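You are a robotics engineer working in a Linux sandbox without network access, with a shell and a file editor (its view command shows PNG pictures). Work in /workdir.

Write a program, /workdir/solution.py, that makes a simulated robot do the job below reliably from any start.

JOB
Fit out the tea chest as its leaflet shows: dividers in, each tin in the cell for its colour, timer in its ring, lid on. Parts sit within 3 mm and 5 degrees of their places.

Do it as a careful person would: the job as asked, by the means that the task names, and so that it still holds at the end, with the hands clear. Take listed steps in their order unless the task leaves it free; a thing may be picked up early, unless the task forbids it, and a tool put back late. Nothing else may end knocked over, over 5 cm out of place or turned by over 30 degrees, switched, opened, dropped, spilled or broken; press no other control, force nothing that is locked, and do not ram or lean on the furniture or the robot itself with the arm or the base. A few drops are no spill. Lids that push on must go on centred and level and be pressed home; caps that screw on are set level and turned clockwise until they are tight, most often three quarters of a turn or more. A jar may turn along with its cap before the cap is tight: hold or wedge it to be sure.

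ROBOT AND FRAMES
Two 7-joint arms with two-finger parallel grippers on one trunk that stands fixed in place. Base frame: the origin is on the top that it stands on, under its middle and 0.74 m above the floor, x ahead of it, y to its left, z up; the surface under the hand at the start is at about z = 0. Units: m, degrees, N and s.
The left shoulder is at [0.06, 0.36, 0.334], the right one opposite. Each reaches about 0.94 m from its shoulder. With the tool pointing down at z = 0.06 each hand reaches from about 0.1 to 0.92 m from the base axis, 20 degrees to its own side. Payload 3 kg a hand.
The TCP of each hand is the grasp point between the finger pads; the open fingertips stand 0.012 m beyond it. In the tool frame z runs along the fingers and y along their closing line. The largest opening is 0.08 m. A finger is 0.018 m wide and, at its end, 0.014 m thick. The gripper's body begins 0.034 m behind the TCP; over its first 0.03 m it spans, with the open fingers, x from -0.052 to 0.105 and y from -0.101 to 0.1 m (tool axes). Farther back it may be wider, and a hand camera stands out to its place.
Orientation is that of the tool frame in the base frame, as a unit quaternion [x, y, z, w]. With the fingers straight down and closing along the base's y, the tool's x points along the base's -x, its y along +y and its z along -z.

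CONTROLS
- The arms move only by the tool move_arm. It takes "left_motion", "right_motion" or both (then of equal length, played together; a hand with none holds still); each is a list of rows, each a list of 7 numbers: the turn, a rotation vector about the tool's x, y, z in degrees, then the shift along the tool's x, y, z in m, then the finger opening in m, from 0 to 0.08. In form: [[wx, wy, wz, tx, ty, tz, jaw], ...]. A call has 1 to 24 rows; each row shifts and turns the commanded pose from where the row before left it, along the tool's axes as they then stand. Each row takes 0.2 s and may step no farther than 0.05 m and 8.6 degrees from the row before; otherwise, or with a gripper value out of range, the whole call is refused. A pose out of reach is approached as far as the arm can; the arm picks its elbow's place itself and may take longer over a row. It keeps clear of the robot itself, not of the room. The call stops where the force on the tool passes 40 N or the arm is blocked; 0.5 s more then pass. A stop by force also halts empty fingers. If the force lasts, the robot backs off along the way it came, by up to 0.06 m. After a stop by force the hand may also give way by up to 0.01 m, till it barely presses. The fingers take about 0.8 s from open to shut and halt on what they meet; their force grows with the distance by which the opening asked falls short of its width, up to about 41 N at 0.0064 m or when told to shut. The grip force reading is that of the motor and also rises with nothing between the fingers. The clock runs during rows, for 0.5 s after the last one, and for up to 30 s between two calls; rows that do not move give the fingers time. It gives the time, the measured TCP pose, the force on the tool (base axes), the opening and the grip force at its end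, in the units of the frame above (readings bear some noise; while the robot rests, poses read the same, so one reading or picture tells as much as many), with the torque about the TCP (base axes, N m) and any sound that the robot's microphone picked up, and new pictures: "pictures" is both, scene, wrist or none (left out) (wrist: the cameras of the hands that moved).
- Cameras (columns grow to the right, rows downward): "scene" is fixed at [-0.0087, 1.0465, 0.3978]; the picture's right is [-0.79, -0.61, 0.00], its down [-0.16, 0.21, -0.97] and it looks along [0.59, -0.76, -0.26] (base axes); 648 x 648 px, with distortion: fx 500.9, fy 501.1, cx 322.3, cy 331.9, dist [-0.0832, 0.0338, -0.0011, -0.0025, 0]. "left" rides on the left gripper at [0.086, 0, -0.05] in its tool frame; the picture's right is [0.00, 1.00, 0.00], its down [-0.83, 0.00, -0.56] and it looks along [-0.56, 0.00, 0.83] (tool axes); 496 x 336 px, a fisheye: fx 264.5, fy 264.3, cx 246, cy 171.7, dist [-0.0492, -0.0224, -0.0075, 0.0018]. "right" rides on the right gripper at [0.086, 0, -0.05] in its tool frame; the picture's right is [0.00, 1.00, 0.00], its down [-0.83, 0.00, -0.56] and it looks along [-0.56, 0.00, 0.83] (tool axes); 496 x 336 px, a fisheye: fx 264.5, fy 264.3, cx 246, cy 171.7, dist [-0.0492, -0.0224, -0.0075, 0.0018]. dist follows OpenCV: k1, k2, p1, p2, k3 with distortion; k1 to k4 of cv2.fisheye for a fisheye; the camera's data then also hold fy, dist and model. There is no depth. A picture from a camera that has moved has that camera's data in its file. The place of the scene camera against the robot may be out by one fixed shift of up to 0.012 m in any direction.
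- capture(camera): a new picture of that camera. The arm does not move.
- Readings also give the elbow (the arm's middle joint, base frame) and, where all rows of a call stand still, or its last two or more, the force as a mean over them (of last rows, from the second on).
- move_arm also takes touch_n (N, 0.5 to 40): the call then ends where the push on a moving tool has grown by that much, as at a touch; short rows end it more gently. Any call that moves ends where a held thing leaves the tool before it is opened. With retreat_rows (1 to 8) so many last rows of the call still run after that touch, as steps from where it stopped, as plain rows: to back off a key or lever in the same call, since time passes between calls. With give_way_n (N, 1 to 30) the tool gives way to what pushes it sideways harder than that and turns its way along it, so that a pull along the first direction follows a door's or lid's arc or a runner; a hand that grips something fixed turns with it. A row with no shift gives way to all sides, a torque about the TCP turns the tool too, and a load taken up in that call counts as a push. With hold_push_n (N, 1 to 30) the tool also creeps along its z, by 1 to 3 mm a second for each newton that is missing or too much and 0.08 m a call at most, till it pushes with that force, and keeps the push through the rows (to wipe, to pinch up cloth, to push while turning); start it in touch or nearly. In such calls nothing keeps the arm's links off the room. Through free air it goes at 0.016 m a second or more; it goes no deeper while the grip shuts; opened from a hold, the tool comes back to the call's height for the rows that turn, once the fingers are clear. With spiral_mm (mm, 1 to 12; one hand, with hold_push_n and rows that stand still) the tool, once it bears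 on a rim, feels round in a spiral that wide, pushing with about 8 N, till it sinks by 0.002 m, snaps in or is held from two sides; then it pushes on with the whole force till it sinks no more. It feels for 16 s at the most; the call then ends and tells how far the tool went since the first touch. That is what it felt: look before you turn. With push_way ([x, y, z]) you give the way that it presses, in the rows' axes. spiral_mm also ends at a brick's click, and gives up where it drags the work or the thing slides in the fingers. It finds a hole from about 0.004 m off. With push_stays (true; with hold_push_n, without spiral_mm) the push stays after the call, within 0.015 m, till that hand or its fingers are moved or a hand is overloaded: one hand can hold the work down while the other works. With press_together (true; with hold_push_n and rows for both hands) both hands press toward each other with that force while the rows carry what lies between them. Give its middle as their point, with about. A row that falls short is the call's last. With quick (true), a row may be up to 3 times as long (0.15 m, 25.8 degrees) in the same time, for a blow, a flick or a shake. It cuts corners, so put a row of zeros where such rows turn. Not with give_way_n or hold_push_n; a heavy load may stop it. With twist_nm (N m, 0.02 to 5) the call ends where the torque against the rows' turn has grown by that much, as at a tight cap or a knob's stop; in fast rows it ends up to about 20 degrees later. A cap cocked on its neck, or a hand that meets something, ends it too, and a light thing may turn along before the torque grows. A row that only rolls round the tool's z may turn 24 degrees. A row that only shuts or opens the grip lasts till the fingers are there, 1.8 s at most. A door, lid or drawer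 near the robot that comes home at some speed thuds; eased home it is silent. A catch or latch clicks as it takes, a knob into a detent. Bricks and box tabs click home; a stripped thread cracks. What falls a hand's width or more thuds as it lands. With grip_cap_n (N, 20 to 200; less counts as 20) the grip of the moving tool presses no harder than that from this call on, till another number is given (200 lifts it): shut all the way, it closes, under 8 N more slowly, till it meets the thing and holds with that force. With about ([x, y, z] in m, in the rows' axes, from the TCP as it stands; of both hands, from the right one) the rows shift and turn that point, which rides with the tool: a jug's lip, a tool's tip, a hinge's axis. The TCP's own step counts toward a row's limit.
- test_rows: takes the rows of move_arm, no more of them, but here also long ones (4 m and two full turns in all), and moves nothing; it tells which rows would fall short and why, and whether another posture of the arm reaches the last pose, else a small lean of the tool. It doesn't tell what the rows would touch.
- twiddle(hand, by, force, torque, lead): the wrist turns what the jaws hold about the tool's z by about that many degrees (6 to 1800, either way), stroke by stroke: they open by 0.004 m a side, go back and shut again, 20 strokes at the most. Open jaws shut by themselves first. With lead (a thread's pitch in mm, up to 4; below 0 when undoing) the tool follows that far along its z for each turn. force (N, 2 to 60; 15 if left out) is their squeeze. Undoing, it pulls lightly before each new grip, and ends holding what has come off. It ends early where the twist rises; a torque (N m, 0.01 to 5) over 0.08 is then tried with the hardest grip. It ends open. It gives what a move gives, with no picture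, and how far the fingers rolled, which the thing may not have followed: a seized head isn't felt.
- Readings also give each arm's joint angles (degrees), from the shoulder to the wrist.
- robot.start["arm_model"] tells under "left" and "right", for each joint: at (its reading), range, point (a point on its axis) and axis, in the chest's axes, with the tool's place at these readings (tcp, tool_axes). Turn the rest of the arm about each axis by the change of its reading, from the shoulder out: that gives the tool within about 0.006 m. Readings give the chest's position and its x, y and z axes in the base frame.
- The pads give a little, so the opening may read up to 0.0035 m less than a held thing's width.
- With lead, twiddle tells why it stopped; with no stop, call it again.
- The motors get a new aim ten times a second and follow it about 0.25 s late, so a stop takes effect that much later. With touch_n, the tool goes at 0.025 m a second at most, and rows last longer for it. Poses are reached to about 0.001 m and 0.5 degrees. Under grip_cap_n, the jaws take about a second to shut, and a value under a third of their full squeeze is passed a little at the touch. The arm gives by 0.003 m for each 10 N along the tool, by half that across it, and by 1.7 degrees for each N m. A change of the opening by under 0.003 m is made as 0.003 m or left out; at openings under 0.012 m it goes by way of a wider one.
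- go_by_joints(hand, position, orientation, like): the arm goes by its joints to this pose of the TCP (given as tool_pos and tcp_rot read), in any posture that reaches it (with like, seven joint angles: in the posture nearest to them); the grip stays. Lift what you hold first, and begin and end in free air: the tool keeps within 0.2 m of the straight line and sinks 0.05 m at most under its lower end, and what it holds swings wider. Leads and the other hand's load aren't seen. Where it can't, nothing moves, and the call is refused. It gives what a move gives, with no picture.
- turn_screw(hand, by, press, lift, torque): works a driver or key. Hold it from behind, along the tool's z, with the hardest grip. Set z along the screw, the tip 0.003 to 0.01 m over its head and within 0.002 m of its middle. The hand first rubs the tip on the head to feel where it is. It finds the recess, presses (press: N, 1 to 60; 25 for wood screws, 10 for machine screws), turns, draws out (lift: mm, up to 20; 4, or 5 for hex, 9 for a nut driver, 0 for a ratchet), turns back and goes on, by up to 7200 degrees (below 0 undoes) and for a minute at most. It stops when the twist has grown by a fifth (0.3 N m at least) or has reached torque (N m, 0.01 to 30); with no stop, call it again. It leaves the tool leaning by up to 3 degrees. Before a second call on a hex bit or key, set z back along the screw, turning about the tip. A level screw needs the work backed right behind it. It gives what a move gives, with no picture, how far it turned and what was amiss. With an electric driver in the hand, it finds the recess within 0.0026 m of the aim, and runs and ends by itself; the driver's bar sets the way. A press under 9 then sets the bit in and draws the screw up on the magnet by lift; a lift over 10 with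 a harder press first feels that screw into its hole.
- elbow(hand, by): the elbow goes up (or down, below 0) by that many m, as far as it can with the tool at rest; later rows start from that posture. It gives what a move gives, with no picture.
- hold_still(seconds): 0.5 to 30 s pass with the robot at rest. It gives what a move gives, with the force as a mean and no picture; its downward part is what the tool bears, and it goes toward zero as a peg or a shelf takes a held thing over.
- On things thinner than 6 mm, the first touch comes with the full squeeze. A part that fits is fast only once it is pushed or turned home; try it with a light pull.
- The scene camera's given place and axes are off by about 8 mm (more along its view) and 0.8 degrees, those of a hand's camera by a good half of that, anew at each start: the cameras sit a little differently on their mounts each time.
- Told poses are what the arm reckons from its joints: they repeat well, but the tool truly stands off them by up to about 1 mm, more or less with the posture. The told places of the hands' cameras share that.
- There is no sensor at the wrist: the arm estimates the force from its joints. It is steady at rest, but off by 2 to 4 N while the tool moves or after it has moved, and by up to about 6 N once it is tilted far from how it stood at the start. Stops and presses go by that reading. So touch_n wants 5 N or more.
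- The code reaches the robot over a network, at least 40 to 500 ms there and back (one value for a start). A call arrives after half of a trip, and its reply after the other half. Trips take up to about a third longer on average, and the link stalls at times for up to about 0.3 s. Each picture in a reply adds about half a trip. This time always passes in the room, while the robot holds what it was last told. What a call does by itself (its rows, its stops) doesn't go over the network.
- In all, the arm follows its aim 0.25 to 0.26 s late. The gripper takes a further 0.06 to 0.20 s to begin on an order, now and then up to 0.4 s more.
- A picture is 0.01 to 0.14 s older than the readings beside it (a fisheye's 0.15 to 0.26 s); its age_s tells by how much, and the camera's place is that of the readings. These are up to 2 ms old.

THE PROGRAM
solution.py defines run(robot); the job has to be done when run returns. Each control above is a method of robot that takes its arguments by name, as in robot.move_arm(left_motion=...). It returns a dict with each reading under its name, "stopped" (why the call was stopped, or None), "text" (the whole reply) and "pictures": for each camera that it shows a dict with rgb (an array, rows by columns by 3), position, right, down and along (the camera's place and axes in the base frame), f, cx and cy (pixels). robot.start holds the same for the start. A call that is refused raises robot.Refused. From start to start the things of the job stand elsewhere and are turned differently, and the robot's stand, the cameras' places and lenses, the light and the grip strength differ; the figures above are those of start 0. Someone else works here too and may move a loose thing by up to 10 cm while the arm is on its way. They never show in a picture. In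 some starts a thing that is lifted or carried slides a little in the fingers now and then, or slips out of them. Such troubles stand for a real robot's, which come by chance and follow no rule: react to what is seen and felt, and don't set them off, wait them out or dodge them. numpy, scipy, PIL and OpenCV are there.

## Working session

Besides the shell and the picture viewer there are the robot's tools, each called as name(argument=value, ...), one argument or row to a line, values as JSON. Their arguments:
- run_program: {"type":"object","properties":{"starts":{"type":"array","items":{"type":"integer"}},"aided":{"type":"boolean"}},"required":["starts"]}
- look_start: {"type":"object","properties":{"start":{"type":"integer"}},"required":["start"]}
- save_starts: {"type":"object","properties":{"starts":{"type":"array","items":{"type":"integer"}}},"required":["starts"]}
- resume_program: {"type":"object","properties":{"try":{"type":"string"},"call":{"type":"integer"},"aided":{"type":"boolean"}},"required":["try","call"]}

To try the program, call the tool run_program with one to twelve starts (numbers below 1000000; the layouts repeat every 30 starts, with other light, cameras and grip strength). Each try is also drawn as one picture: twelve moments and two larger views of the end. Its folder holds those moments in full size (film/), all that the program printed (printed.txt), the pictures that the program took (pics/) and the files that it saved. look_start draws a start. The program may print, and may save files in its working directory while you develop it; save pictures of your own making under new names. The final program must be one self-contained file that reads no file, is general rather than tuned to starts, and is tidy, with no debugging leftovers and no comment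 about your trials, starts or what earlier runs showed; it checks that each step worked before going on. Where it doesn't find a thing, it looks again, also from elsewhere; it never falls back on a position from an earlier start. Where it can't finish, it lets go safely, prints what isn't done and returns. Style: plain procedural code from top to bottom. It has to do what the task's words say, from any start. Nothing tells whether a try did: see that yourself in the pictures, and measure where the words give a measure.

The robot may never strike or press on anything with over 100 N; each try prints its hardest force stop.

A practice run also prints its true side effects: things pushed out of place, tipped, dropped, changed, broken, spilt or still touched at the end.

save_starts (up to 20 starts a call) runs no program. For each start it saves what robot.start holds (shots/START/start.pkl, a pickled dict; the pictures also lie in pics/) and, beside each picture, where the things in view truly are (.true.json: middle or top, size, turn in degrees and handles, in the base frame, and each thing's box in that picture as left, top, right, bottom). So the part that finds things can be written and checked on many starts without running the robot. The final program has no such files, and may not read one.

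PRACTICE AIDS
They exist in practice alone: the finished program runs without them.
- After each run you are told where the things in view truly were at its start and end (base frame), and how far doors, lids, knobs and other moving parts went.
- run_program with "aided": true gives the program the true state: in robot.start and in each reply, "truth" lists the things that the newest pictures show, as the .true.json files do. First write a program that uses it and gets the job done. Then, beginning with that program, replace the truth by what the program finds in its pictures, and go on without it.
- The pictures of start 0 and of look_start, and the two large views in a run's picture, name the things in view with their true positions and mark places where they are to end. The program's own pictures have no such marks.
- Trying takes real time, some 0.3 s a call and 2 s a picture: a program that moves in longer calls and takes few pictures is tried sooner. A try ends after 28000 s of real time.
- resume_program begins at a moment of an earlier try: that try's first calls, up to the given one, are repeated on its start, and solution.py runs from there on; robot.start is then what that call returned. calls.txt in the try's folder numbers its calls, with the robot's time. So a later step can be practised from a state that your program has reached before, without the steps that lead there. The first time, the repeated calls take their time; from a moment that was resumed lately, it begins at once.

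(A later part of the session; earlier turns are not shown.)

```bash
cd /workdir && cat src/e_arms.py src/f_plan.py
```

```text
# -------------------------------------------------------------------- arms

FINGERS_DOWN = np.diag([-1.0, 1.0, -1.0, 1.0])
CAMERA_IN_TOOL = frame((0.086, 0, -0.05), 0, -34.2)


def hand_frame(position, yaw, pitch=0.0):
    """Fingers down; with a pitch the wrist leans toward the yaw and the camera, on the other side, rises."""
    return frame(position, yaw, pitch) @ FINGERS_DOWN


def viewpoint(target, distance, yaw, pitch):
    """The tool's pose that has the target in the middle of its picture."""
    return hand_frame(target, yaw, pitch) @ CAMERA_IN_TOOL @ frame((0, 0, -distance)) @ inv(CAMERA_IN_TOOL)


def shoulder(job, hand):
    return np.array(job['robot'].start['arm_model'][hand]['point'][0][:2])


def wrist_middle(job, hand, pose):
    """The yaw at which the last joint is in the middle of its range."""
    x, y = apply(pose, np.array([0, 0, -0.2]))[:2] - shoulder(job, hand)
    return np.degrees(np.arctan2(y, x)) - 45 * SIDE[hand]


def hand_angles(job, hand, pose):
    """Yaw, pitch and roll, with the yaw counted the way that the wrist can turn."""
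    yaw, pitch, roll = Rotation.from_matrix((pose @ FINGERS_DOWN)[:3, :3]).as_euler('ZYX', degrees=True)
    middle = wrist_middle(job, hand, pose)
    return np.array([(yaw - middle + 180) % 360 - 180 + middle, pitch, roll])


def divide(job, hand, path, step, turn):
    """The path's poses with others between, at most a step and a turn apart."""
    poses = [path[0]]
    for start, end in zip(path, path[1:]):
        first, last = hand_angles(job, hand, start), hand_angles(job, hand, end)
        count = int(max(norm(end[:3, 3] - start[:3, 3]) / step, norm(last - first) / turn)) + 1
        poses += [frame(start[:3, 3] + share * (end[:3, 3] - start[:3, 3]), *(first + share * (last - first))) @ FINGERS_DOWN
                  for share in np.arange(1, count + 1) / count]
    return poses


def rows_through(poses, jaw):
    steps = [untwist(inv(start) @ end) for start, end in zip(poses, poses[1:])]
    return [[*np.degrees(six[3:]).tolist(), *six[:3].tolist(), float(jaw)] for six in steps]


def reachable(job, hand, path):
    poses = divide(job, hand, [job['aim'][hand], *path], 1.0, 50)
    answer = job['robot'].test_rows(**{hand + '_motion': rows_through(poses, job['jaw'][hand])[:24]})
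    return 'fall short' not in answer['text']


def move(job, hand, path, step=0.04, **options):
    """Take the tool through the poses and let it come to rest. Tells whether it got there."""
    poses = divide(job, hand, [job['aim'][hand], *path], step, 7.5)
    rows = rows_through(poses + poses[-1:] * 2, job['jaw'][hand])
    for first in range(0, len(rows), 24):
        job['reading'] = job['robot'].move_arm(**{hand + '_motion': rows[first:first + 24]}, **options)
        distance, angle = apart(poses[min(first + 24, len(poses) - 1)], tool_pose(job, hand))
        if job['reading']['stopped'] or distance > 0.006 or angle > 3:
            job['aim'][hand] = tool_pose(job, hand)
            return False
    job['aim'][hand] = poses[-1]
    return True


def raise_elbow(job, hand):
    """Work near its base swings an arm's elbow aside; put it back up."""
    if job['reading'][hand + '_elbow'][2] < 0.6 or abs(job['reading'][hand + '_joint angles'][2]) > 30:
        job['reading'] = job['robot'].elbow(hand=hand, by=0.4)
        job['aim'][hand] = tool_pose(job, hand)


def set_jaw(job, hand, opening):
    """Drive the fingers and give the opening at which they came to rest."""
    job['jaw'][hand] = opening
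    job['reading'] = job['robot'].move_arm(**{hand + '_motion': [[0, 0, 0, 0, 0, 0, float(opening)]] * 3})
    return job['reading'][hand + '_gripper_width']


def gap(pose, solids, bodies, most=0.03):
    """The least distance between these solids and the bodies, each (pose, solids); below 0 where they overlap."""
    middles, radii = np.array([part['middle'] for part in solids]), np.array([part['radius'] for part in solids])
    for other_pose, others in bodies:
        into_other = inv(other_pose) @ pose
        offsets = apply(into_other, middles)[:, None] - [other['middle'] for other in others]
        near = norm(offsets, axis=2) - radii[:, None] - [other['radius'] for other in others] < most
        for i, j in zip(*np.nonzero(near)):
            for across, first, second in ((into_other, solids[i], others[j]), (inv(into_other), others[j], solids[i])):
                heights = apply(across, first['wire']) @ second['planes'][:, :3].T + second['planes'][:, 3]
                most = min(most, heights.max(1).min())
    return most


def obstacles(job, hand, without=()):
    bodies = [(where(job, name), BULK[name]) for name, thing in job['things'].items()
              if thing['on'] != hand and name not in without]
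    return bodies + [(tool_pose(job, OTHER[hand]), hand_model(0.08))]
# ---------------------------------------------------------------- planning

def load_of(job, hand):
    """What the hand holds, as a list of (pose in the tool's frame, solids)."""
    return [(thing['pose'], BULK[name]) for name, thing in job['things'].items() if thing['on'] == hand]


def room(job, hand, poses, moving, without=(), most=0.01):
    """The least gap that the moving bodies, given in the tool's frame, keep along the tool's poses."""
    bodies = obstacles(job, hand, without)
    for pose, (own, solids) in itertools.product(poses, moving):
        most = gap(pose @ own, solids, bodies, most)
    return most


def route(job, hand, start, end, load, extra=0.0):
    """Up over the things, out from the arm's own base, across, in again and down."""
    tops = [apply(where(job, name), part['corners'])[:, 2].max() for name, thing in job['things'].items()
            if thing['on'] not in HANDS and name != 'leaflet' for part in BULK[name]]
    level = max([0.08] + tops) + 0.015 + extra
    raised, drawn_out = [], []
    for pose in (start, end):
        lowest = min(apply(pose @ own, part['corners'])[:, 2].min()
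                     for own, solids in [(np.eye(4), hand_model(0.0))] + load for part in solids)
        raised.append(shifted(pose, z=max(0, level - lowest)))
        radial = pose[:2, 3] - shoulder(job, hand)
        drawn_out.append(shifted(raised[-1], *radial * max(0, 0.3 / norm(radial) - 1)))
    if apart(start, end)[0] < 0.12 and apart(start, end)[1] < 20:
        return [*raised, end]
    return [raised[0], *drawn_out, raised[1], end]


def clear_route(job, hand, start, end, load, without=()):
    """A route whose crossing part touches nothing, or None."""
    moving = [(np.eye(4), hand_model(0.08))] + load
    for extra in (0.0, 0.06, 0.16):
        path = route(job, hand, start, end, load, extra)
        if room(job, hand, divide(job, hand, path[:-1], 0.03, 15), moving, without) > 0.008:
            return path
    return None


def within_wrist(job, hand, pose):
    return abs(hand_angles(job, hand, pose)[0] - wrist_middle(job, hand, pose)) < 150


def travel(job, hand, end, step=0.04):
    """Go to a pose in free air by a route that is clear and within reach. Tells whether it got there."""
    path = within_wrist(job, hand, end) and clear_route(job, hand, job['aim'][hand], end, load_of(job, hand))
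    return bool(path) and reachable(job, hand, path) and move(job, hand, path, step)


def grips(name):
    """Ways to hold a part, each (cost, tool's pose in the part's frame), and its width between the fingers."""
    if 'divider' in name:
        places = (40, 50, 60, 70, 78, 86) if 'long' in name else (27, 36, 45, 54)
        return [((along - places[0]) / 20 + abs(pitch - 25) / 10, frame(yaw=yaw) @ hand_frame((along * MM, 0, 0.048), 0, pitch))
                for along in places for pitch in (5, 15, 25, 32, 39, 46, 54, 62) for yaw in (0, 180)], 0.004
    if name == 'lid':
        return [(abs(abs(yaw) - 90) / 30 + rank, hand_frame((0, 0, 0.056), yaw, pitch))
                for rank, pitch in enumerate((10, 0, 25)) for yaw in range(-180, 180, 30)], 0.028
    height, width = (0.072, 0.034) if name in TINS else (0.067, 0.026)
    return [(rank + abs(yaw % 90 - 45) / -90, hand_frame((0, 0, height), yaw, pitch))
            for rank, pitch in enumerate((10, 0, 25, 35, 45)) for yaw in range(-180, 180, 15)], width


def seats(name):
    """The poses in the chest's frame in which a part sits right."""
    yaws = (range(0, 360, 15) if name == 'timer' else (0, 90, 180, 270) if name in TINS
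            else (90, 270) if 'short' in name else (0, 180))
    return [frame(np.array(STEPS[name]) * MM, yaw) for yaw in yaws]


def settings(job, hand, name, grip, start):
    """Ways to set in a part held by this grip, the best first: its seat, and how far above it the hand must let go."""
    hand_shape = [(np.eye(4), hand_model(grips(name)[1] + 0.008))]
    ends = [(seat, where(job, 'chest') @ seat @ grip) for seat in seats(name)]
    ends = [(seat, end) for seat, end in ends if within_wrist(job, hand, end)]
    ends.sort(key=lambda each: abs(hand_angles(job, hand, each[1])[0] - wrist_middle(job, hand, each[1]))
              + 0.5 * abs(hand_angles(job, hand, each[1])[0] - hand_angles(job, hand, start)[0]))
    for early, (seat, end) in itertools.product((0.0, 0.006, 0.012, 0.02), ends):
        if room(job, hand, [shifted(end, z=early + up) for up in (0, 0.015, 0.03)], hand_shape, [name]) > 0.0015:
            yield seat, early


def plan_grasp(job, hand, name):
    """The handiest grasp from which the part can also be lifted, carried and set in: (tool's pose, opening)."""
    options, width = grips(name)
    pose = where(job, name)
    options = [(cost + abs(hand_angles(job, hand, pose @ grip)[0] - wrist_middle(job, hand, pose @ grip) - 45 * SIDE[hand]) / 120, grip)
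               for cost, grip in options if within_wrist(job, hand, pose @ grip)]
    options.sort(key=lambda option: option[0])
    for opening, (_, grip) in itertools.product((width + 0.018, width + 0.009), options):
        grasp, load = pose @ grip, [(inv(grip), BULK[name])]
        if room(job, hand, [shifted(grasp, z=up) for up in (0, 0.015, 0.03)], [(np.eye(4), hand_model(opening))]) < 0.003:
            continue
        way_in = clear_route(job, hand, job['aim'][hand], grasp, [])
        if not way_in or not reachable(job, hand, way_in):
            continue
        for seat, early in itertools.islice(settings(job, hand, name, grip, grasp), 2):
            way_on = clear_route(job, hand, grasp, shifted(where(job, 'chest') @ seat @ grip, z=early), load, [name])
            if way_on and reachable(job, hand, way_in + way_on):
                return grasp, opening
    return None
```

```bash
cd /workdir && cat src/g_look.py src/h_work.py; cat dev/hook_log.py dev/build.sh dev/tr.sh; cat /tmp/a.py
```

```text
# ----------------------------------------------------------------- looking

HELD = spread(2, 2)
FIRM = spread(0.15, 0.1)


def rest_pose(hand):
    return hand_frame((0.30, 0.60 * SIDE[hand], 0.34), 0)


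def look_over(job, hand, target, distance, swing=40):
    """Pictures of a place from three sides."""
    x, y = target[:2] - shoulder(job, hand)
    facing, views = np.clip(np.degrees(np.arctan2(y, x)), -30, 30), []
    for yaw, pitch in ((facing - swing, 18), (facing, 46), (facing + swing, 18)):
        for back in (0.0, 0.06):
            if travel(job, hand, viewpoint(target, distance + back, yaw, pitch)):
                views.append(photograph(job, hand))
                break
    return views


def survey(job):
    """Find the chest, learn from it how each camera sits on its mount, and find all the parts."""
    for hand in HANDS:
        raised = shifted(job['aim'][hand], z=max(0, 0.35 - job['aim'][hand][2, 3]))
        move(job, hand, [raised, hand_frame((0.38, raised[1, 3], 0.35), 0), rest_pose(hand)])
    for hand in ('left', 'right'):
        views = look_over(job, hand, np.array([0.33, 0.04, 0]), 0.36)
        if 'chest' not in job['things']:
            search(job, views, 'chest')
            search(job, views, 'leaflet')
        views += look_over(job, hand, apply(where(job, 'chest'), np.array([0.02, 0, 0.03])), 0.22, 60)
        fit(job, views, {'chest': spread((10, 10, 0.3), (0.05, 0.05, 5))}, (12, 8, 5, 3, 2), calibrate=True)
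        views += look_over(job, hand, np.array([0.33, 0.36 * SIDE[hand], 0]), 0.36)
        for name in STEPS:
            if (name in TINS) == (hand == 'left'):
                search(job, views[-3:], name)
        travel(job, hand, rest_pose(hand))
# ----------------------------------------------------------------- working

def pick_up(job, hand, name):
    plan = plan_grasp(job, hand, name)
    if plan is None:
        return False
    grasp, opening = plan
    grip, width = inv(where(job, name)) @ grasp, grips(name)[1]
    job['jaw'][hand] = opening
    if not travel(job, hand, shifted(grasp, z=0.06)):
        return False
    for height in (0.025, 0.0):
        if not confirmed(fit(job, [photograph(job, hand)], {name: STANDING}, (6, 4, 2))[name]):
            return False
        if not move(job, hand, [shifted(where(job, name) @ grip, z=height)], 0.005, touch_n=9):
            return False
    if abs(set_jaw(job, hand, 0.0) - width) > 0.003:
        return False
    note(job, name, where(job, name), hand)
    return move(job, hand, [shifted(job['aim'][hand], z=0.025)], 0.008)


def watch(job, hand, target):
    """A picture of the target from the other hand, which then withdraws."""
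    watcher, views = OTHER[hand], []
    job['jaw'][watcher] = 0.08
    for distance, yaw in itertools.product((0.26, 0.29, 0.33), (100, 115, 85)):
        pose = viewpoint(target, distance, yaw * SIDE[hand], -34)
        if room(job, watcher, [pose], [(np.eye(4), hand_model(0.08))], most=0.03) >= 0.025 and travel(job, watcher, pose):
            views = [photograph(job, watcher)]
            break
    travel(job, watcher, rest_pose(watcher))
    raise_elbow(job, watcher)
    return views


def approach(job, hand, target, heights):
    """Come down to the last height above the target pose, taking out the arm's own error on the way."""
    for height in heights:
        if not move(job, hand, [shifted(target, z=height)], 0.003, touch_n=8):
            return False
    return True


def set_in(job, hand, name):
    thing = job['things'][name]
    entry = {'lid': 0.008, 'timer': 0.0135}.get(name, 0.052)
    for seat, early in settings(job, hand, name, inv(thing['pose']), job['aim'][hand]):
        end = shifted(where(job, 'chest') @ seat @ inv(thing['pose']), z=early)
        path = clear_route(job, hand, job['aim'][hand], end, load_of(job, hand))
        if path and reachable(job, hand, path):
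            break
    else:
        return False

    def target():
        return where(job, 'chest') @ seat @ inv(thing['pose'])

    if 'divider' in name or name == 'lid':
        shown = shifted(where(job, 'chest') @ seat, z=0.035 if name == 'lid' else entry + 0.012)
        if 'long' in name:
            shown = shown @ frame(yaw=-80)
        if not travel(job, hand, shown @ inv(thing['pose']), 0.03):
            return False
        views = [photograph(job, hand)] + watch(job, hand, apply(shown, np.array([0, 0, 0.01])))
        fit(job, views, {name: HELD, 'chest': STANDING}, (8, 5, 3, 2))
        move(job, hand, [shifted(target(), z=entry + 0.014)], 0.02)
    elif not travel(job, hand, shifted(target(), z=entry + 0.014), 0.03):
        return False
    if name != 'lid':
        fit(job, [photograph(job, hand)], {name: FIRM if 'divider' in name else HELD, 'chest': STANDING}, (8, 5, 3, 2))
    approach(job, hand, target(), (entry + 0.008,))
    approach(job, hand, target(), (entry + 0.002,))
    approach(job, hand, target(), (early + 0.0007,))
    if name == 'lid':
        move(job, hand, [shifted(job['aim'][hand], z=-0.012)], 0.002, touch_n=22)
    pose = where(job, name)
    set_jaw(job, hand, grips(name)[1] + 0.008)
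    note(job, name, where(job, 'chest') @ seat, 'chest')
    move(job, hand, [shifted(job['aim'][hand], z=0.03)], 0.01)
    job['jaw'][hand] = 0.08
    raise_elbow(job, hand)
    if travel(job, hand, viewpoint(apply(where(job, 'chest'), np.array([0.02, 0, 0.05])), 0.2, -40 * SIDE[hand], 18)):
        fit(job, [photograph(job, hand)], {name: HELD, 'chest': STANDING}, (8, 5, 3, 2))
    return True


def run(robot):
    job = {'robot': robot, 'reading': robot.start, 'things': {}, 'jaw': dict.fromkeys(HANDS, 0.08),
           'mount': dict.fromkeys(HANDS, np.eye(4))}
    job['aim'] = {hand: tool_pose(job, hand) for hand in HANDS}
    survey(job)
    last = 'right'
    for name in STEPS:
        hand = 'left' if name in TINS else 'right'
        if hand != last:
            travel(job, last, rest_pose(last))
        last = hand
        for attempt in range(2):
            if pick_up(job, hand, name):
                break
            set_jaw(job, hand, grips(name)[1] + 0.018)
            place = where(job, name)[:3, 3]
            note(job, name, where(job, name))
            search(job, look_over(job, hand, place * (1, 1, 0), 0.33), name)
        if not (job['things'][name]['on'] == hand and set_in(job, hand, name)):
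            print('not done:', name)
            return
    travel(job, last, rest_pose(last))
import pickle, time, copy, sys
DEV = {'truth': {}, 'log': [], 't0': time.time(), 'calls': 0, 'depth': 0}
def fmt(T):
    e = Rotation.from_matrix(T[:3,:3]).as_euler('ZYX', degrees=True)
    return '(%.1f %.1f %.1f | %.1f %.1f %.1f)' % (*(T[:3,3]*1000), *e)
def say(*a):
    with open('trace.txt', 'a') as f: f.write('%3d %s' % (DEV['calls'], ' '*DEV['depth']) + ' '.join(str(x) for x in a) + '\n')
class Proxy:
    def __init__(s, r): s.r = r; s.start = r.start; s.Refused = r.Refused
    def __getattr__(s, k):
        f = getattr(s.r, k)
        def g(**kw):
            r = f(**kw); DEV['calls'] += 1
            if r.get('truth'): DEV['truth'] = r['truth']
            if k != 'test_rows':
                extra = {q: r[q] for q in r if not any(w in q for w in ('tool_pos','tcp_rot','force','torque','gripper_','joint','elbow','chest ','time','text','pictures','truth','stopped','taken','head'))}
                if r.get('stopped') or extra:
                    h = 'left' if 'left_motion' in kw else 'right'
                    say('!!', k, r.get('stopped'), extra, r.get(h+'_contact_force'), r.get(h+'_tool_pos'), r.get(h+'_gripper_width'))
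            return r
        return g
def slim(v):
    return {k: (x.astype(np.uint8) if k == 'rgb' else x) for k, x in v.items() if k not in ('hands', 'angles') and not k.startswith('_')}
_photograph = photograph
def photograph(job, hand):
    v = _photograph(job, hand); v['id'] = DEV['calls']; v['truth'] = DEV['truth']
    v['widths'] = {h: job['reading'][h+'_gripper_width'] for h in HANDS}
    DEV['log'].append(('view', slim(v), copy.deepcopy(job['things']), dict(job['mount'])))
    return v
_fit = fit
def fit(job, views, freedom, reaches=(5,3,2), calibrate=False):
    before = {n: job['things'][n]['pose'] for n in freedom}
    out = _fit(job, views, freedom, reaches, calibrate)
    if not DEV.get('quiet'):
        DEV['log'].append(('fit', [(v['id'], v['sway']) for v in views], copy.deepcopy(job['things']), dict(job['mount']), list(freedom)))
        say('fit', [v['id'] for v in views], '; '.join('%s %d %.2f d%s%s' % (n, *out[n], fmt(inv(before[n]) @ job['things'][n]['pose']), ' AT'+fmt(job['things'][n]['pose']) if job['things'][n]['on'] == 'chest' else '') for n in freedom), 'mount'+fmt(job['mount'][views[0]['hand']]) if calibrate else '')
    return out
def wrap(name, show=lambda *a: '', enter=False):
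    f = globals()[name]
    def g(job, *a, **k):
        if enter: say('>', name, *[x for x in a if isinstance(x, str)], 't=%.0f real %.0f' % (job['reading']['time'], time.time()-DEV['t0']))
        DEV['depth'] += 1
        try: out = f(job, *a, **k)
        finally: DEV['depth'] -= 1
        t = show(job, out, *a)
        if t: say(name, t)
        return out
    globals()[name] = g
def show_plan(job, out, hand, name):
    if out is None: return 'NONE'
    return 's%.0f %s open %.3f' % (abs((inv(where(job, name)) @ out[0])[0,3])*1000, hand_angles(job, hand, out[0]).round(0), out[1])
def show_approach(job, out, hand, target, heights):
    n = [n for n, t in job['things'].items() if t['on'] == hand]
    return '%s h%.0f part in chest %s F %s' % (out, heights[-1]*1000, fmt(inv(where(job, 'chest')) @ where(job, n[0])) if n else '', job['reading'][hand+'_contact_force'])
wrap('plan_grasp', show_plan); wrap('approach', show_approach)
wrap('travel', lambda job, out, hand, end, *a: '' if out else 'FAILED %s %s' % (hand, fmt(end)))
wrap('move', lambda job, out, hand, path, *a: '' if out else 'short %s by %s joints %s' % (hand, fmt(inv(path[-1]) @ tool_pose(job, hand)), job['reading'][hand+'_joint angles']))
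wrap('set_jaw', lambda job, out, hand, o: '%.4f -> %.4f %s N' % (o, out, job['reading'][hand+'_gripper_force']))
for _n in ('pick_up', 'set_in'): wrap(_n, lambda job, out, *a: '' if out else 'FAILED', True)
_run = run
def run(robot):
    try: _run(Proxy(robot))
    finally:
        say('end real %.0f' % (time.time()-DEV['t0'])); pickle.dump(DEV['log'], open('log.pkl', 'wb'))
_raise_elbow = raise_elbow
def raise_elbow(job, hand):
    a = job['reading'][hand+'_joint angles']; e = job['reading'][hand+'_elbow']; p = tool_pose(job, hand); _raise_elbow(job, hand)
    if a != job['reading'][hand+'_joint angles']: say('elbow', hand, a, e[2], '->', job['reading'][hand+'_joint angles'], job['reading'][hand+'_elbow'][2], 'tool moved %.1f mm' % (apart(p, tool_pose(job, hand))[0]*1000))
#!/bin/bash
# build.sh [hook files...]
cd /workdir; rm -f solution.py
for f in src/[a-z]_*.py; do cat $f >> solution.py; printf '\n\n' >> solution.py; done
for f in "$@"; do cat $f >> solution.py; printf '\n\n' >> solution.py; done
python - <<'P'
s=open('/workdir/solution.py').read().rstrip('\n')+'\n'; open('/workdir/solution.py','w').write(s); compile(s,'solution.py','exec'); print(s.count('\n'),'lines')
P
#!/bin/bash
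# tr.sh run_dir from_pattern to_pattern
f=/workdir/runs/$1/trace.txt; [ -f $f ] || f=/workdir/runs/$1/printed.txt
sed -n "/$2/,/$3/p" $f | grep -v "elbow" | sed 's/; the commanded pose now lies.*got//; s/the force on the tool changed by as much as was asked/TOUCH/; s/ joints .*//' | cut -c1-${W:-170}
import sys; sys.path.insert(0,'/workdir/dev')
from data import *
def agreement(job, view, name):
    image = evidence(job, view, name)[::2, ::2]
    pixels = np.moveaxis(np.mgrid[0:image.shape[0], 0:image.shape[1]][::-1], 0, -1) * 2.0
    bodies = [(inv(camera_pose(job, view)) @ where(job, name, view), MODELS[name])] + scene(job, view, without=name)
    met = cast(bodies, rays(view, pixels).reshape(-1, 3)).reshape(pixels.shape[:2])
    own = np.isin(met, [k for k, part in enumerate(MODELS[name]) if part['material'] in looks(name)])
    around = (cv2.dilate(np.float32(own), np.ones((11, 11))) > 0) & ~((met>=0)&(met<len(MODELS[name])))
    odds = sum(view['odds'][m] for m in looks(name))[::2, ::2]
    return odds[own].mean(), image[..., 0][around].sum() / own.sum()
for r in ['010_start10','011_start0','011_start18','011_start28','011_start25','011_start9','011_start3']:
    log=load(r); line=r[4:]
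    for e in log:
        if e[0]=='fit' and len(e[4])==2 and e[2][e[4][0]]['on']=='chest':
            name=e[4][0]; job,v=job_at(log,e[1][0][0],False)
            res=fit(job,[v],{'chest':spread((1.5,1.5,.7),(.2,.2,1)),name:spread((.7,.7,.5),.5)},(4,3,2))
            tr=[t for t in v['truth'] if t['name'].replace(' tea','').replace('sand ','').replace('tea chest ','') in name and 'chest'!=t['name'][-5:]]
            z=max([t['centre'][2] for t in tr if norm(np.array(t['centre'][:2])-where(job,name)[:2,3])<0.04],default=0)
            line+='\n   %-8s z%.3f edges %3d %.2f chest %.2f'%(name[:8],z,*res[name],res['chest'][1])+(' fill %.2f spill %.2f'%agreement(job,v,name) if name in TINS or name=='timer' else '')
    print(line)
```

```bash
cd /workdir && cat dev/off.py dev/data.py dev/tsearch.py dev/hook_probe2.py; ls runs; cat runs/010_start10/trace.txt 2>/dev/null | head -5; head -c 3000 runs/010_start10/printed.txt
```

```text
"""offline helpers: load solution modules (no hooks) and logs"""
import pickle, glob, sys, copy, time
import numpy as np
src=''.join(open(f).read()+'\n\n' for f in sorted(glob.glob('/workdir/src/[a-z]_*.py')))
exec(compile(src,'SRC','exec'),globals())
open('/tmp/SRC.py','w').write(src)
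def fmt(T):
    e = Rotation.from_matrix(T[:3,:3]).as_euler('ZYX', degrees=True)
    return '(%.1f %.1f %.1f | %.1f %.1f %.1f)' % (*(T[:3,3]*1000), *e)
def load(run):
    return pickle.load(open('/workdir/runs/%s/log.pkl'%run,'rb'))
def fat(v,job=None):
    v=dict(v); v['rgb']=v['rgb'].astype(np.float32); v['angles']=np.linspace(0,1.3,600)
    v['hands']={h:hand_model(v['widths'][h]) for h in HANDS}
    if job is not None:
        if v.get('balanced'): job['balance'][v['hand']]=np.float32([1,1,1])
        develop(job,v)
    return v
def views_of(log):
    return {e[1]['id']:e for e in log if e[0]=='view'}
def job_at(log, vid, after=False):
    e=views_of(log)[vid]; things,mount=e[2],e[3]; v=fat(e[1])
    if after:
        for f in log:
            if f[0]=='fit' and vid in [i for i,_ in f[1]]:
                things,mount=f[2],f[3]; v['sway']=dict(f[1])[vid]; break
    job={'things':copy.deepcopy(things),'mount':dict(mount),'balance':{},'slack':dict.fromkeys(HANDS,spread(0.15,0.015))}
    if not v.get('balanced'):
        first=[e[1] for e in log if e[0]=='view' and e[1]['hand']==v['hand']][0]; fat(first,job)
    sway=v['sway']; v=fat(e[1],job); v['sway']=sway
    return job, v
def overlay(job,v,names=None,scale=2,gain=1.0,crop=None):
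    im=np.clip(v['rgb'][...,::-1]*gain,0,255).astype(np.uint8); im=cv2.resize(im,None,fx=scale,fy=scale,interpolation=cv2.INTER_CUBIC)
    for k,n in enumerate(names if names is not None else job['things']):
        try: e=outline(job,v,n)
        except Exception as x: print(n,x); continue
        if not len(e['pixels']): continue
        o,st=measure(v,e,2); good=(np.abs(o)<0.8)&(st>0.1)
        for p,g in zip(e['pixels'],good): cv2.circle(im,tuple(np.round((p+0.5)*scale-0.5).astype(int).tolist()),1,[(255,255,0),(0,255,0),(0,255,255),(255,255,255)][k%4] if g else (255,0,255),-1 if scale>1.6 else 1)
    if crop:
        c=(project(v,(inv(camera_pose(job,v))@where(job,names[0],v)@[0,0,0.035,1])[:3])*scale).astype(int)
        im=cv2.getRectSubPix(im,(crop,crop),(float(c[0]),float(c[1])))
    im=np.ascontiguousarray(im[::-1,::-1]); cv2.putText(im,str(v.get('id','')),(5,15),0,0.5,(0,255,255),1)
    return im
def grid(ims,out,cols=2):
    ims=list(ims)
    while len(ims)%cols: ims.append(ims[0]*0)
    cv2.imwrite(out,np.vstack([np.hstack(ims[i:i+cols]) for i in range(0,len(ims),cols)]))
if __name__=='__main__':
    # off.py run:id[,names] ...
    ims=[]; logs={}
    for a in sys.argv[1:]:
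        run,rest=a.split(':'); vid,*names=rest.split(',')
        log=logs.setdefault(run,None) or load(run); logs[run]=log
        job,v=job_at(log,int(vid),True)
        ims.append(overlay(job,v,[n.replace('_',' ') for n in names],1.3))
    grid(ims,'/workdir/v/o.png',2)
"""survey data sets from logs"""
from off import *
import os
def survey_set(run):
    log=load(run); views=[]; job=None
    for e in log:
        if e[0]=='view':
            if all(n in e[2] for n in STEPS) and 'chest' in e[2]:
                job={'things':e[2],'mount':e[3]}; break
            views.append(e[1])
    return job,views
RUNS=['010_start10']+['011_start%d'%s for s in (0,1,3,4,5,9,12,15,18,21,25,28)]
if __name__=='__main__':
    ims=[]
    for r in RUNS:
        job,views=survey_set(r); print(r,[(v['id'],v['hand'][0]) for v in views])
    for r,ks in (('011_start0',(0,1,2,6,7,8)),('011_start25',(-1,-2,-3)),('011_start9',(-1,-2,-3))):
        job,views=survey_set(r)
        ims+=[overlay(job,fat(views[k]),['leaflet'],0.85) for k in ks]
    grid(ims,'/workdir/v/o.png',3)
from data import *
import off
def sym_err(name,T,Q):
    d=inv(Q)@T; s=90 if name in TINS else 360 if name in('chest','leaflet') else 180
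    return norm(d[:3,3])*1000, 0 if name=='timer' else abs((heading(d)+s/2)%s-s/2), np.degrees(np.arccos(min(1,d[2,2])))
res=[]
_b=off.best_fit
def bf(*a,**k):
    r=_b(*a,**k); res.append(r); return r
off.best_fit=bf
for r in RUNS[int(sys.argv[1]):int(sys.argv[2])]:
    ref,views=survey_set(r); job={'things':{},'mount':dict.fromkeys(HANDS,np.eye(4)),'balance':{},'slack':dict.fromkeys(HANDS,spread(2,0.3))}
    views=[fat(v,job) for v in views]; L=[v for v in views if v['hand']=='left']; R=[v for v in views if v['hand']=='right']
    line=r[4:]; t=time.time()
    for name in ['chest','leaflet',*TINS,'lid','long divider','first short divider','second short divider','timer']:
        vs=L[:3] if name in('chest','leaflet') else L[-3:] if name in TINS else R[-3:]
        ok=search(job,vs,name)
        if ok:
            e=min(sym_err(name,where(job,name),ref['things'][n]['pose']) for n in ([name] if 'short' not in name else ['first short divider','second short divider']))
            line+=' %s%s %.2f'%(name[:3],'' if e[0]<2.5 and e[1]<2 and e[2]<3 else '(%.0f,%.0f,%.0f)'%e,res[-1][1])
        else: line+=' %s:NO%s'%(name[:3],[(int(a),round(float(b),2)) for a,b in res[-2:]])
        if name=='chest': job['mount']=ref['mount']; job['slack']=dict.fromkeys(HANDS,spread(0.15,0.015)); [v.update(sway=np.eye(4)) for v in views]; job['things'][name]=ref['things'][name]
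    print(line,'%.0fs'%(time.time()-t),flush=True)
import pickle
def run(robot):
    job = {'robot': robot, 'reading': robot.start, 'things': {}, 'jaw': dict.fromkeys(HANDS, 0.08), 'mount': dict.fromkeys(HANDS, np.eye(4))}
    job['aim'] = {hand: tool_pose(job, hand) for hand in HANDS}
    L = []
    def go(tag, hand, path, step=0.04, **kw):
        ok = move(job, hand, path, step, **kw)
        L.append((tag, hand, path[-1], tool_pose(job, hand), job['reading'][hand+'_joint angles'], job['reading'][hand+'_contact_force'], ok))
    for hand in HANDS:
        raised = shifted(job['aim'][hand], z=max(0, 0.35 - job['aim'][hand][2, 3]))
        move(job, hand, [raised, hand_frame((0.38, raised[1, 3], 0.35), 0), rest_pose(hand)])
    for c, (hand, P) in enumerate([('right', hand_frame((0.33, 0.08, 0.17), 90, 25)), ('right', hand_frame((0.33, 0.0, 0.17), -90, 25)),
                                   ('right', hand_frame((0.36, 0.04, 0.17), 0, 25)), ('left', hand_frame((0.33, 0.05, 0.17), -90, 10))]):
        if hand == 'left': move(job, 'right', [rest_pose('right')])
        go((c, 'arrive'), hand, [shifted(P, z=0.06)])
        go((c, 'arrive'), hand, [P])
        for k in range(2): go((c, 'wait'), hand, [P])
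        for ax in range(3):
            for s in (1, 2, 3, 4, 3, 2, 1, 0, -1, -2, -3, -4, -3, -2, -1, 0):
                go((c, 'stair', ax), hand, [shifted(P, *np.eye(3)[ax] * s * 0.0006)])
        for rep in range(2):
            go((c, 'up'), hand, [shifted(P, z=0.04)])
            for z in (32, 24, 16, 12, 8, 4, 0, -4):
                go((c, 'down', rep), hand, [shifted(P, z=z * MM)], 0.003, **({'touch_n': 8} if rep else {}))
        for rep, (dx, dy) in enumerate(((1, 0), (-1, 0), (0, 1), (0, -1))):
            go((c, 'up'), hand, [shifted(P, dx * 0.02, dy * 0.02, 0.04)])
            go((c, 'over', rep), hand, [shifted(P, z=0.04)])
            for z in (16, 4, -4):
                go((c, 'down2', rep), hand, [shifted(P, z=z * MM)], 0.003)
        go((c, 'up'), hand, [shifted(P, z=0.08)])
    pickle.dump(L, open('probe.pkl', 'wb'))
    print(robot.move_arm(left_motion=[[0,0,0,0,0,0,0.08]])['text'][:1500])
003_start1
004_start2
005_start25
006_start6
007_start6
008_start25
009_start25
010_start10
011_start0
011_start1
011_start12
011_start15
011_start18
011_start21
011_start25
011_start28
011_start3
011_start4
011_start5
011_start9
012_start10
  1  !! move_arm None {'head pan, tilt': [13.2, 61.4]} [0.2, -0.6, -1.7] [0.2994, 0.6004, 0.3396] 0.0801
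  2  !! move_arm None {'head pan, tilt': [13.2, 61.4]} [-0.5, -0.7, -1.5] [0.2996, -0.5996, 0.3398] 0.0801
  3  !! move_arm None {'head pan, tilt': [13.2, 61.4]} [-0.5, -0.7, -1.5] [0.2998, -0.5999, 0.3401] 0.0801
  5   !! move_arm None {'head pan, tilt': [13.2, 61.4]} [2.0, 0.6, -0.9] [0.2955, 0.1346, 0.3455] 0.0801
  8   !! move_arm None {'head pan, tilt': [13.2, 61.4]} [0.0, -0.1, -2.7] [0.3944, 0.0035, 0.3525] 0.0801
 11   !! move_arm None {'head pan, tilt': [13.2, 61.4]} [-0.4, -0.4, -0.6] [0.2317, 0.0229, 0.346] 0.0801
 14   !! move_arm None {'head pan, tilt': [13.2, 61.4]} [0.6, 0.2, -2.0] [0.3163, 0.2068, 0.2418] 0.0801
 17   !! move_arm None {'head pan, tilt': [13.2, 61.4]} [0.0, 0.2, -3.2] [0.356, 0.1236, 0.2458] 0.0801
 20   !! move_arm None {'head pan, tilt': [13.2, 61.4]} [-0.9, -1.3, -1.0] [0.2638, 0.1155, 0.2413] 0.0801
 21 fit [6, 9, 12, 15, 18, 21] chest 2266 0.83 d(-0.1 1.5 0.9 | 0.3 -0.0 0.0) mount(-1.5 -1.1 6.1 | 0.2 -0.3 -0.3)
 23   !! move_arm None {'head pan, tilt': [13.2, 61.4]} [0.6, 0.0, -1.0] [0.2533, 0.4253, 0.3458] 0.0801
 26   !! move_arm None {'head pan, tilt': [13.2, 61.4]} [-0.4, 0.2, -2.4] [0.4043, 0.3606, 0.3532] 0.0801
 29   !! move_arm None {'head pan, tilt': [13.2, 61.4]} [0.6, -0.2, -1.8] [0.2535, 0.2951, 0.3453] 0.0801
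 30 fit [24, 27, 30] red tin 162 0.97 d(2.4 -0.3 0.0 | -0.0 0.0 -0.8) 
 30 fit [24, 27, 30] green tin 161 0.95 d(-1.5 1.6 -0.3 | 0.0 -0.2 0.4) 
 30 fit [24, 27, 30] blue tin 128 0.70 d(-1.9 -4.3 3.9 | 0.1 -1.1 -6.6) 
 30 fit [24, 27, 30] yellow tin 154 0.84 d(0.6 -4.6 2.7 | -1.0 0.8 -9.1) 
 30 fit [24, 27, 30] black tin 113 0.89 d(-1.1 -1.4 0.3 | 0.2 0.3 0.5) 
 30 fit [24, 27, 30] orange tin 111 0.71 d(1.9 2.4 -0.6 | -0.1 -1.1 0.2) 
 32   !! move_arm None {'head pan, tilt': [13.2, 61.4]} [0.1, 0.3, -0.6] [0.3009, 0.6007, 0.3406] 0.0801
 34   !! move_arm None {'head pan, tilt': [13.2, 61.4]} [0.1, -1.3, -0.2] [0.2307, 0.0572, 0.3459] 0.0801
 37   !! move_arm None {'head pan, tilt': [13.2, 61.4]} [-1.4, -0.8, -0.2] [0.3936, 0.0765, 0.3525] 0.0801
 40   !! move_arm None {'head pan, tilt': [13.2, 61.4]} [-0.6, 0.0, 0.9] [0.2955, -0.0544, 0.3455] 0.0801
 43   !! move_arm None {'head pan, tilt': [13.2, 61.4]} [0.6, -0.4, -0.9] [0.2641, 0.1766, 0.2425] 0.0801
 46   !! move_arm None {'head pan, tilt': [13.2, 61.4]} [-1.0, -1.5, 0.2] [0.3564, 0.1684, 0.2464] 0.0801
 49   !! move_arm None {'head pan, tilt': [13.2, 61.4]} [1.0, 0.8, 1.7] [0.3173, 0.0845, 0.2417] 0.0801
 50 fit [35, 38, 41, 44, 47, 50] chest 2025 0.82 d(-0.4 -1.6 -0.1 | 0.1 0.0 0.0) mount(1.4 -0.9 -4.7 | -0.0 -0.2 -0.5)
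 52   !! move_arm None {'head pan, tilt': [13.2, 61.4]} [1.0, -0.3, -0.3] [0.2528, -0.2947, 0.3445] 0.0801
 53   !! move_arm None {'head pan, tilt': [13.2, 61.4]} [1.0, -0.3, -0.4] [0.253, -0.2946, 0.3445] 0.0801
 56   !! move_arm None {'head pan, tilt': [13.2, 61.4]} [0.0, -1.2, -1.6] [0.4033, -0.3595, 0.3517] 0.0801
```

View /workdir/start0/pics/000_scene.png

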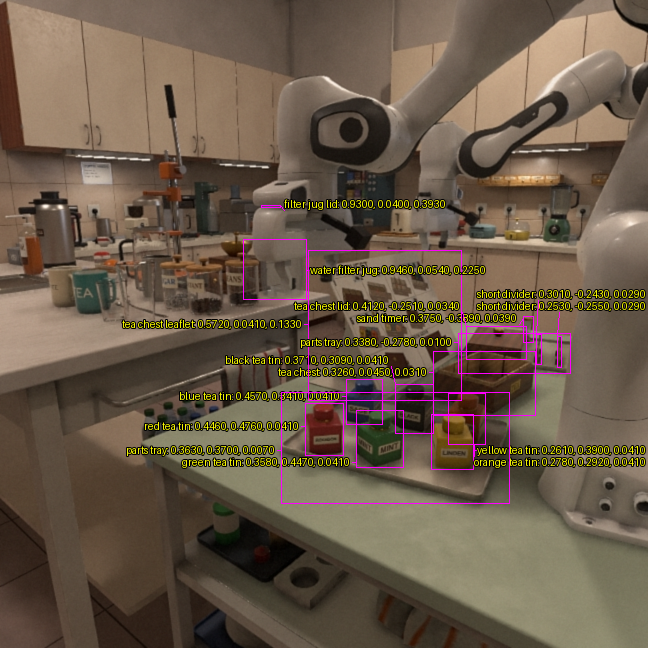

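```bash
cd /workdir && ls runs/010_start10 runs/010_start10/film | head -40; grep -v "head pan" runs/010_start10/printed.txt | cut -c1-200 | sed -n 10,110p
```

```text
runs/010_start10:
calls.txt
film
film.png
log.pkl
pics
printed.txt
solution.py

runs/010_start10/film:
00_0s.png
01_26s.png
02_57s.png
03_83s.png
04_109s.png
05_141s.png
06_195s.png
07_244s.png
08_308s.png
09_385s.png
10_479s.png
11_575s.png
 60 fit [54, 57, 60] first short divider 143 0.92 d(-2.2 -0.3 -0.2 | 0.1 0.0 -0.0) 
 60 fit [54, 57, 60] second short divider 117 0.92 d(-0.1 -0.8 -0.1 | -0.1 -0.0 0.0) 
 60 fit [54, 57, 60] timer 58 0.71 d(0.0 0.2 -0.2 | -0.1 -0.0 -0.0) 
 60 fit [54, 57, 60] lid 303 0.85 d(0.4 -0.7 -0.6 | 0.2 0.0 0.2) 
 62 > pick_up right long divider t=96 real 107
 64  plan_grasp s40 [107.  25.  -0.] open 0.022
 67  fit [67] long divider 185 0.77 d(0.1 0.1 0.2 | 0.0 0.0 -0.0) 
 69  fit [69] long divider 204 0.77 d(0.4 -0.1 0.2 | -0.0 0.0 0.0) 
 71  set_jaw 0.0000 -> 0.0033 33.0 N
 72 > set_in right long divider t=110 real 128
 81  fit [76, 79] long divider 238 0.75 d(-1.5 -0.1 -1.6 | -0.2 0.0 0.1); chest 764 0.85 d(0.1 0.5 -0.3 | 0.0 -0.0 0.0) 
 83  fit [83] long divider 139 0.54 d(-0.0 0.1 0.0 | 0.0 -0.0 -0.1); chest 664 0.95 d(-0.4 -0.4 -0.4 | -0.0 0.0 0.2) 
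 86  approach True h56 part in chest (0.4 0.2 63.7 | 0.0 0.1 0.1) F [-0.2, -0.3, 1.2]
 87  approach True h1 part in chest (0.2 -0.2 10.4 | -0.0 -0.1 -0.1) F [-0.6, 3.7, 2.8]
 88  set_jaw 0.0120 -> 0.0123 0.1 N
 92  fit [92] long divider 112 0.65 d(0.0 0.4 0.1 | -0.0 -0.0 0.8) AT(0.0 0.4 8.1 | -0.0 -0.0 0.8); chest 365 0.70 d(0.3 0.5 0.3 | -0.1 -0.1 0.1) 
 92 > pick_up right first short divider t=146 real 202
 94  plan_grasp s27 [107.  25.   0.] open 0.022
 97  fit [97] first short divider 76 0.99 d(0.2 0.7 -0.0 | 0.2 -0.0 -0.0) 
 99  fit [99] first short divider 143 0.86 d(-0.2 -0.4 0.2 | 0.0 0.0 0.0) 
101  set_jaw 0.0000 -> 0.0033 33.0 N
102 > set_in right first short divider t=160 real 219
111  fit [106, 109] first short divider 133 0.68 d(0.8 -1.6 -1.2 | 0.2 -0.4 -0.6); chest 698 0.87 d(0.0 -1.3 -0.0 | 0.1 0.2 -0.1) 
113  fit [113] first short divider 70 0.37 d(-0.0 0.1 -0.0 | 0.0 -0.0 -0.1); chest 542 0.92 d(0.1 0.1 0.0 | 0.0 0.0 0.1) 
116  approach True h56 part in chest (-30.6 1.0 64.6 | 90.0 -0.2 0.2) F [-0.3, -0.6, 0.0]
117  approach True h1 part in chest (-29.1 -0.5 8.5 | 90.0 0.0 -0.4) F [0.8, -0.7, 0.4]
118  set_jaw 0.0120 -> 0.0123 0.1 N
123  fit [123] first short divider 58 0.78 d(-0.0 0.2 0.0 | -0.3 0.2 0.9) AT(-30.3 -0.0 8.0 | 89.7 0.2 0.9); chest 350 0.72 d(-0.1 1.2 0.3 | -0.1 -0.2 0.0) 
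123 > pick_up right second short divider t=196 real 277
125  plan_grasp s27 [107.  25.  -0.] open 0.022
128  fit [128] second short divider 105 0.92 d(-1.5 0.6 0.0 | 0.3 -0.0 -0.0) 
130  fit [130] second short divider 143 0.88 d(-0.6 -0.4 0.3 | 0.0 -0.0 0.0) 
132  set_jaw 0.0000 -> 0.0033 32.7 N
133 > set_in right second short divider t=210 real 295
142  fit [137, 140] second short divider 142 0.70 d(1.1 -0.2 -2.2 | 0.5 -0.3 -0.1); chest 710 0.87 d(-0.1 -1.5 -0.5 | 0.1 0.1 -0.0) 
144  fit [144] second short divider 76 0.41 d(0.0 -0.1 0.0 | -0.0 0.0 0.0); chest 537 0.91 d(-0.0 0.2 -0.1 | 0.0 0.0 -0.1) 
147  approach True h56 part in chest (29.9 -0.4 63.9 | 90.1 -0.0 -0.0) F [0.6, 0.2, 0.4]
148  approach True h1 part in chest (30.2 -0.5 9.9 | 90.1 -0.0 -0.0) F [0.1, 1.2, -0.1]
149  set_jaw 0.0120 -> 0.0123 0.0 N
154  fit [154] second short divider 65 0.52 d(0.1 1.4 0.7 | -0.1 0.0 -4.0) AT(28.7 0.1 8.7 | 89.9 0.0 -4.0); chest 331 0.69 d(-0.0 1.6 0.3 | -0.2 -0.1 0.1) 
156 > pick_up left red tin t=251 real 358
158  plan_grasp s0 [69. 11.  0.] open 0.052
161  fit [161] red tin 150 0.88 d(-0.9 1.2 -0.9 | -0.1 -0.0 0.1) 
163  fit [163] red tin 193 0.95 d(-0.1 0.3 -0.4 | 0.0 -0.0 0.4) 
165  set_jaw 0.0000 -> 0.0332 32.9 N
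166 > set_in left red tin t=264 real 375
171  fit [171] red tin 156 0.93 d(-0.8 -0.1 0.7 | 0.0 0.4 0.9); chest 203 0.80 d(0.6 0.7 0.3 | 0.0 -0.1 -0.1) 
174  approach True h56 part in chest (-59.7 30.4 64.6 | -89.9 -0.0 -0.0) F [1.3, -0.8, -2.9]
175  approach True h1 part in chest (-61.2 29.8 8.9 | -89.9 -0.0 -0.0) F [0.9, -0.4, 1.6]
176  set_jaw 0.0420 -> 0.0422 0.1 N
180  fit [180] red tin 38 0.92 d(-1.1 -1.0 2.2 | -0.1 -1.3 0.4) AT(-61.2 31.2 10.2 | -90.1 -1.3 0.4); chest 292 0.73 d(-0.2 0.2 0.3 | 0.2 -0.1 -0.0) 
180 > pick_up left green tin t=288 real 413
182  plan_grasp s0 [24. 10. -0.] open 0.052
185  fit [185] green tin 152 0.89 d(-0.5 -1.2 -0.5 | 0.2 0.2 -0.0) 
187  fit [187] green tin 191 0.92 d(-0.2 -0.1 -0.2 | -0.0 0.1 -0.0) 
189  set_jaw 0.0000 -> 0.0332 32.6 N
190 > set_in left green tin t=302 real 427
194  fit [194] green tin 179 0.88 d(1.7 -1.9 0.2 | -0.2 0.1 0.1); chest 258 0.96 d(0.3 -0.4 -0.0 | -0.1 0.0 0.1) 
197  approach True h56 part in chest (-0.1 31.1 64.0 | -179.9 0.0 -0.2) F [1.5, -0.3, -1.0]
198  approach True h1 part in chest (-1.2 29.4 8.4 | -179.9 0.0 -0.2) F [2.2, -0.7, -0.2]
199  set_jaw 0.0420 -> 0.0422 0.0 N
203  fit [203] green tin 18 0.56 d(-1.3 -1.2 1.2 | -0.7 -1.1 0.6) AT(1.3 31.3 9.2 | 179.3 -1.1 0.6); chest 278 0.77 d(-0.2 0.8 0.3 | 0.1 -0.0 -0.0) 
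203 > pick_up left blue tin t=324 real 459
205  plan_grasp s0 [-24.  11.   7.] open 0.052
208  fit [208] blue tin 154 0.62 d(0.6 -0.1 -0.8 | -0.5 0.1 -0.0) 
210  fit [210] blue tin 192 0.61 d(-0.2 -0.2 -0.3 | -0.1 0.1 -0.1) 
212  set_jaw 0.0000 -> 0.0332 33.1 N
213 > set_in left blue tin t=337 real 476
217  fit [217] blue tin 171 0.95 d(0.3 -3.6 0.6 | 1.0 5.0 0.3); chest 176 0.91 d(0.3 -0.6 -0.1 | -0.0 -0.0 0.1) 
220  approach True h56 part in chest (60.5 30.1 64.6 | 179.9 -0.0 -0.3) F [1.4, 0.8, -1.7]
221  approach True h1 part in chest (59.4 29.4 9.7 | -179.6 0.1 0.2) F [2.6, 0.6, -0.6]
222  set_jaw 0.0420 -> 0.0422 0.0 N
226  fit [226] blue tin 16 0.50 d(-0.9 -0.9 1.1 | -0.0 -0.9 0.8) AT(61.1 31.0 9.1 | 180.0 -0.9 0.8); chest 270 0.77 d(-0.3 1.1 0.0 | 0.0 0.1 -0.1) 
226 > pick_up left yellow tin t=359 real 508
228  plan_grasp s0 [42. 19.  1.] open 0.052
231  fit [231] yellow tin 153 0.63 d(-1.2 0.2 0.9 | 0.8 0.0 -0.1) 
233  fit [233] yellow tin 194 0.75 d(-0.1 -0.0 1.0 | 0.3 0.1 -0.3) 
235  set_jaw 0.0000 -> 0.0330 33.5 N
236 > set_in left yellow tin t=374 real 525
241  fit [241] yellow tin 170 0.89 d(-1.3 -2.9 -0.5 | -0.5 -0.8 -2.5); chest 213 0.61 d(0.2 -1.1 -1.0 | -0.2 -0.1 0.1) 
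244  approach True h56 part in chest (-59.5 -29.6 64.3 | -89.9 0.1 0.3) F [1.7, -1.1, -3.6]
245   move short left by (0.9 -0.0 -2.3 | -0.1 -0.3 -0.0) joints [-32.1, -41.3, 94.2, 171.2, 73.9, 38.6, -101.1]
245  approach False h1 part in chest (-58.6 -31.0 9.8 | -90.2 -0.2 0.3) F [0.2, -1.3, -0.6]
246  set_jaw 0.0420 -> 0.0420 0.0 N
250  fit [250] yellow tin 19 0.47 d(-0.2 -1.0 0.2 | -0.0 -0.1 0.8) AT(-61.2 -29.9 8.2 | -90.0 -0.1 0.8); chest 257 0.68 d(-0.3 1.4 0.4 | 0.1 -0.0 -0.1) 
250 > pick_up left black tin t=398 real 564
252  plan_grasp s0 [15. 11. -0.] open 0.052
255  fit [255] black tin 152 0.97 d(0.5 -0.4 -0.9 | -0.3 0.0 -0.3) 
257  fit [257] black tin 190 0.96 d(0.1 -0.4 -0.2 | 0.0 0.0 -0.4) 
259  set_jaw 0.0000 -> 0.0332 33.0 N
260 > set_in left black tin t=411 real 582
264  fit [264] black tin 177 0.73 d(0.4 1.1 -0.0 | -0.2 -0.2 -0.4); chest 202 0.98 d(0.3 -1.4 0.5 | -0.0 0.1 -0.0) 
267  approach True h56 part in chest (-0.4 -30.1 64.1 | 90.2 0.2 0.4) F [1.4, 0.2, -2.0]
268  approach True h1 part in chest (0.1 -29.8 8.6 | 90.3 -0.1 -0.3) F [0.9, 0.1, -0.7]
269  set_jaw 0.0420 -> 0.0422 0.0 N
273  fit [273] black tin 18 0.33 d(1.2 0.2 0.4 | -0.1 0.8 -0.1) AT(-0.2 -28.9 8.4 | 89.9 0.8 -0.1); chest 245 0.71 d(-0.4 0.7 0.1 | 0.0 0.0 -0.1) 
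273 > pick_up left orange tin t=433 real 621
310  plan_grasp s0 [11. 25. -1.] open 0.052
313  fit [313] orange tin 143 0.81 d(-0.7 0.0 -0.0 | -0.1 0.0 0.1) 
315  fit [315] orange tin 177 0.86 d(-0.2 -0.3 -0.4 | 0.3 0.1 0.2) 
317  set_jaw 0.0000 -> 0.0332 33.1 N
```

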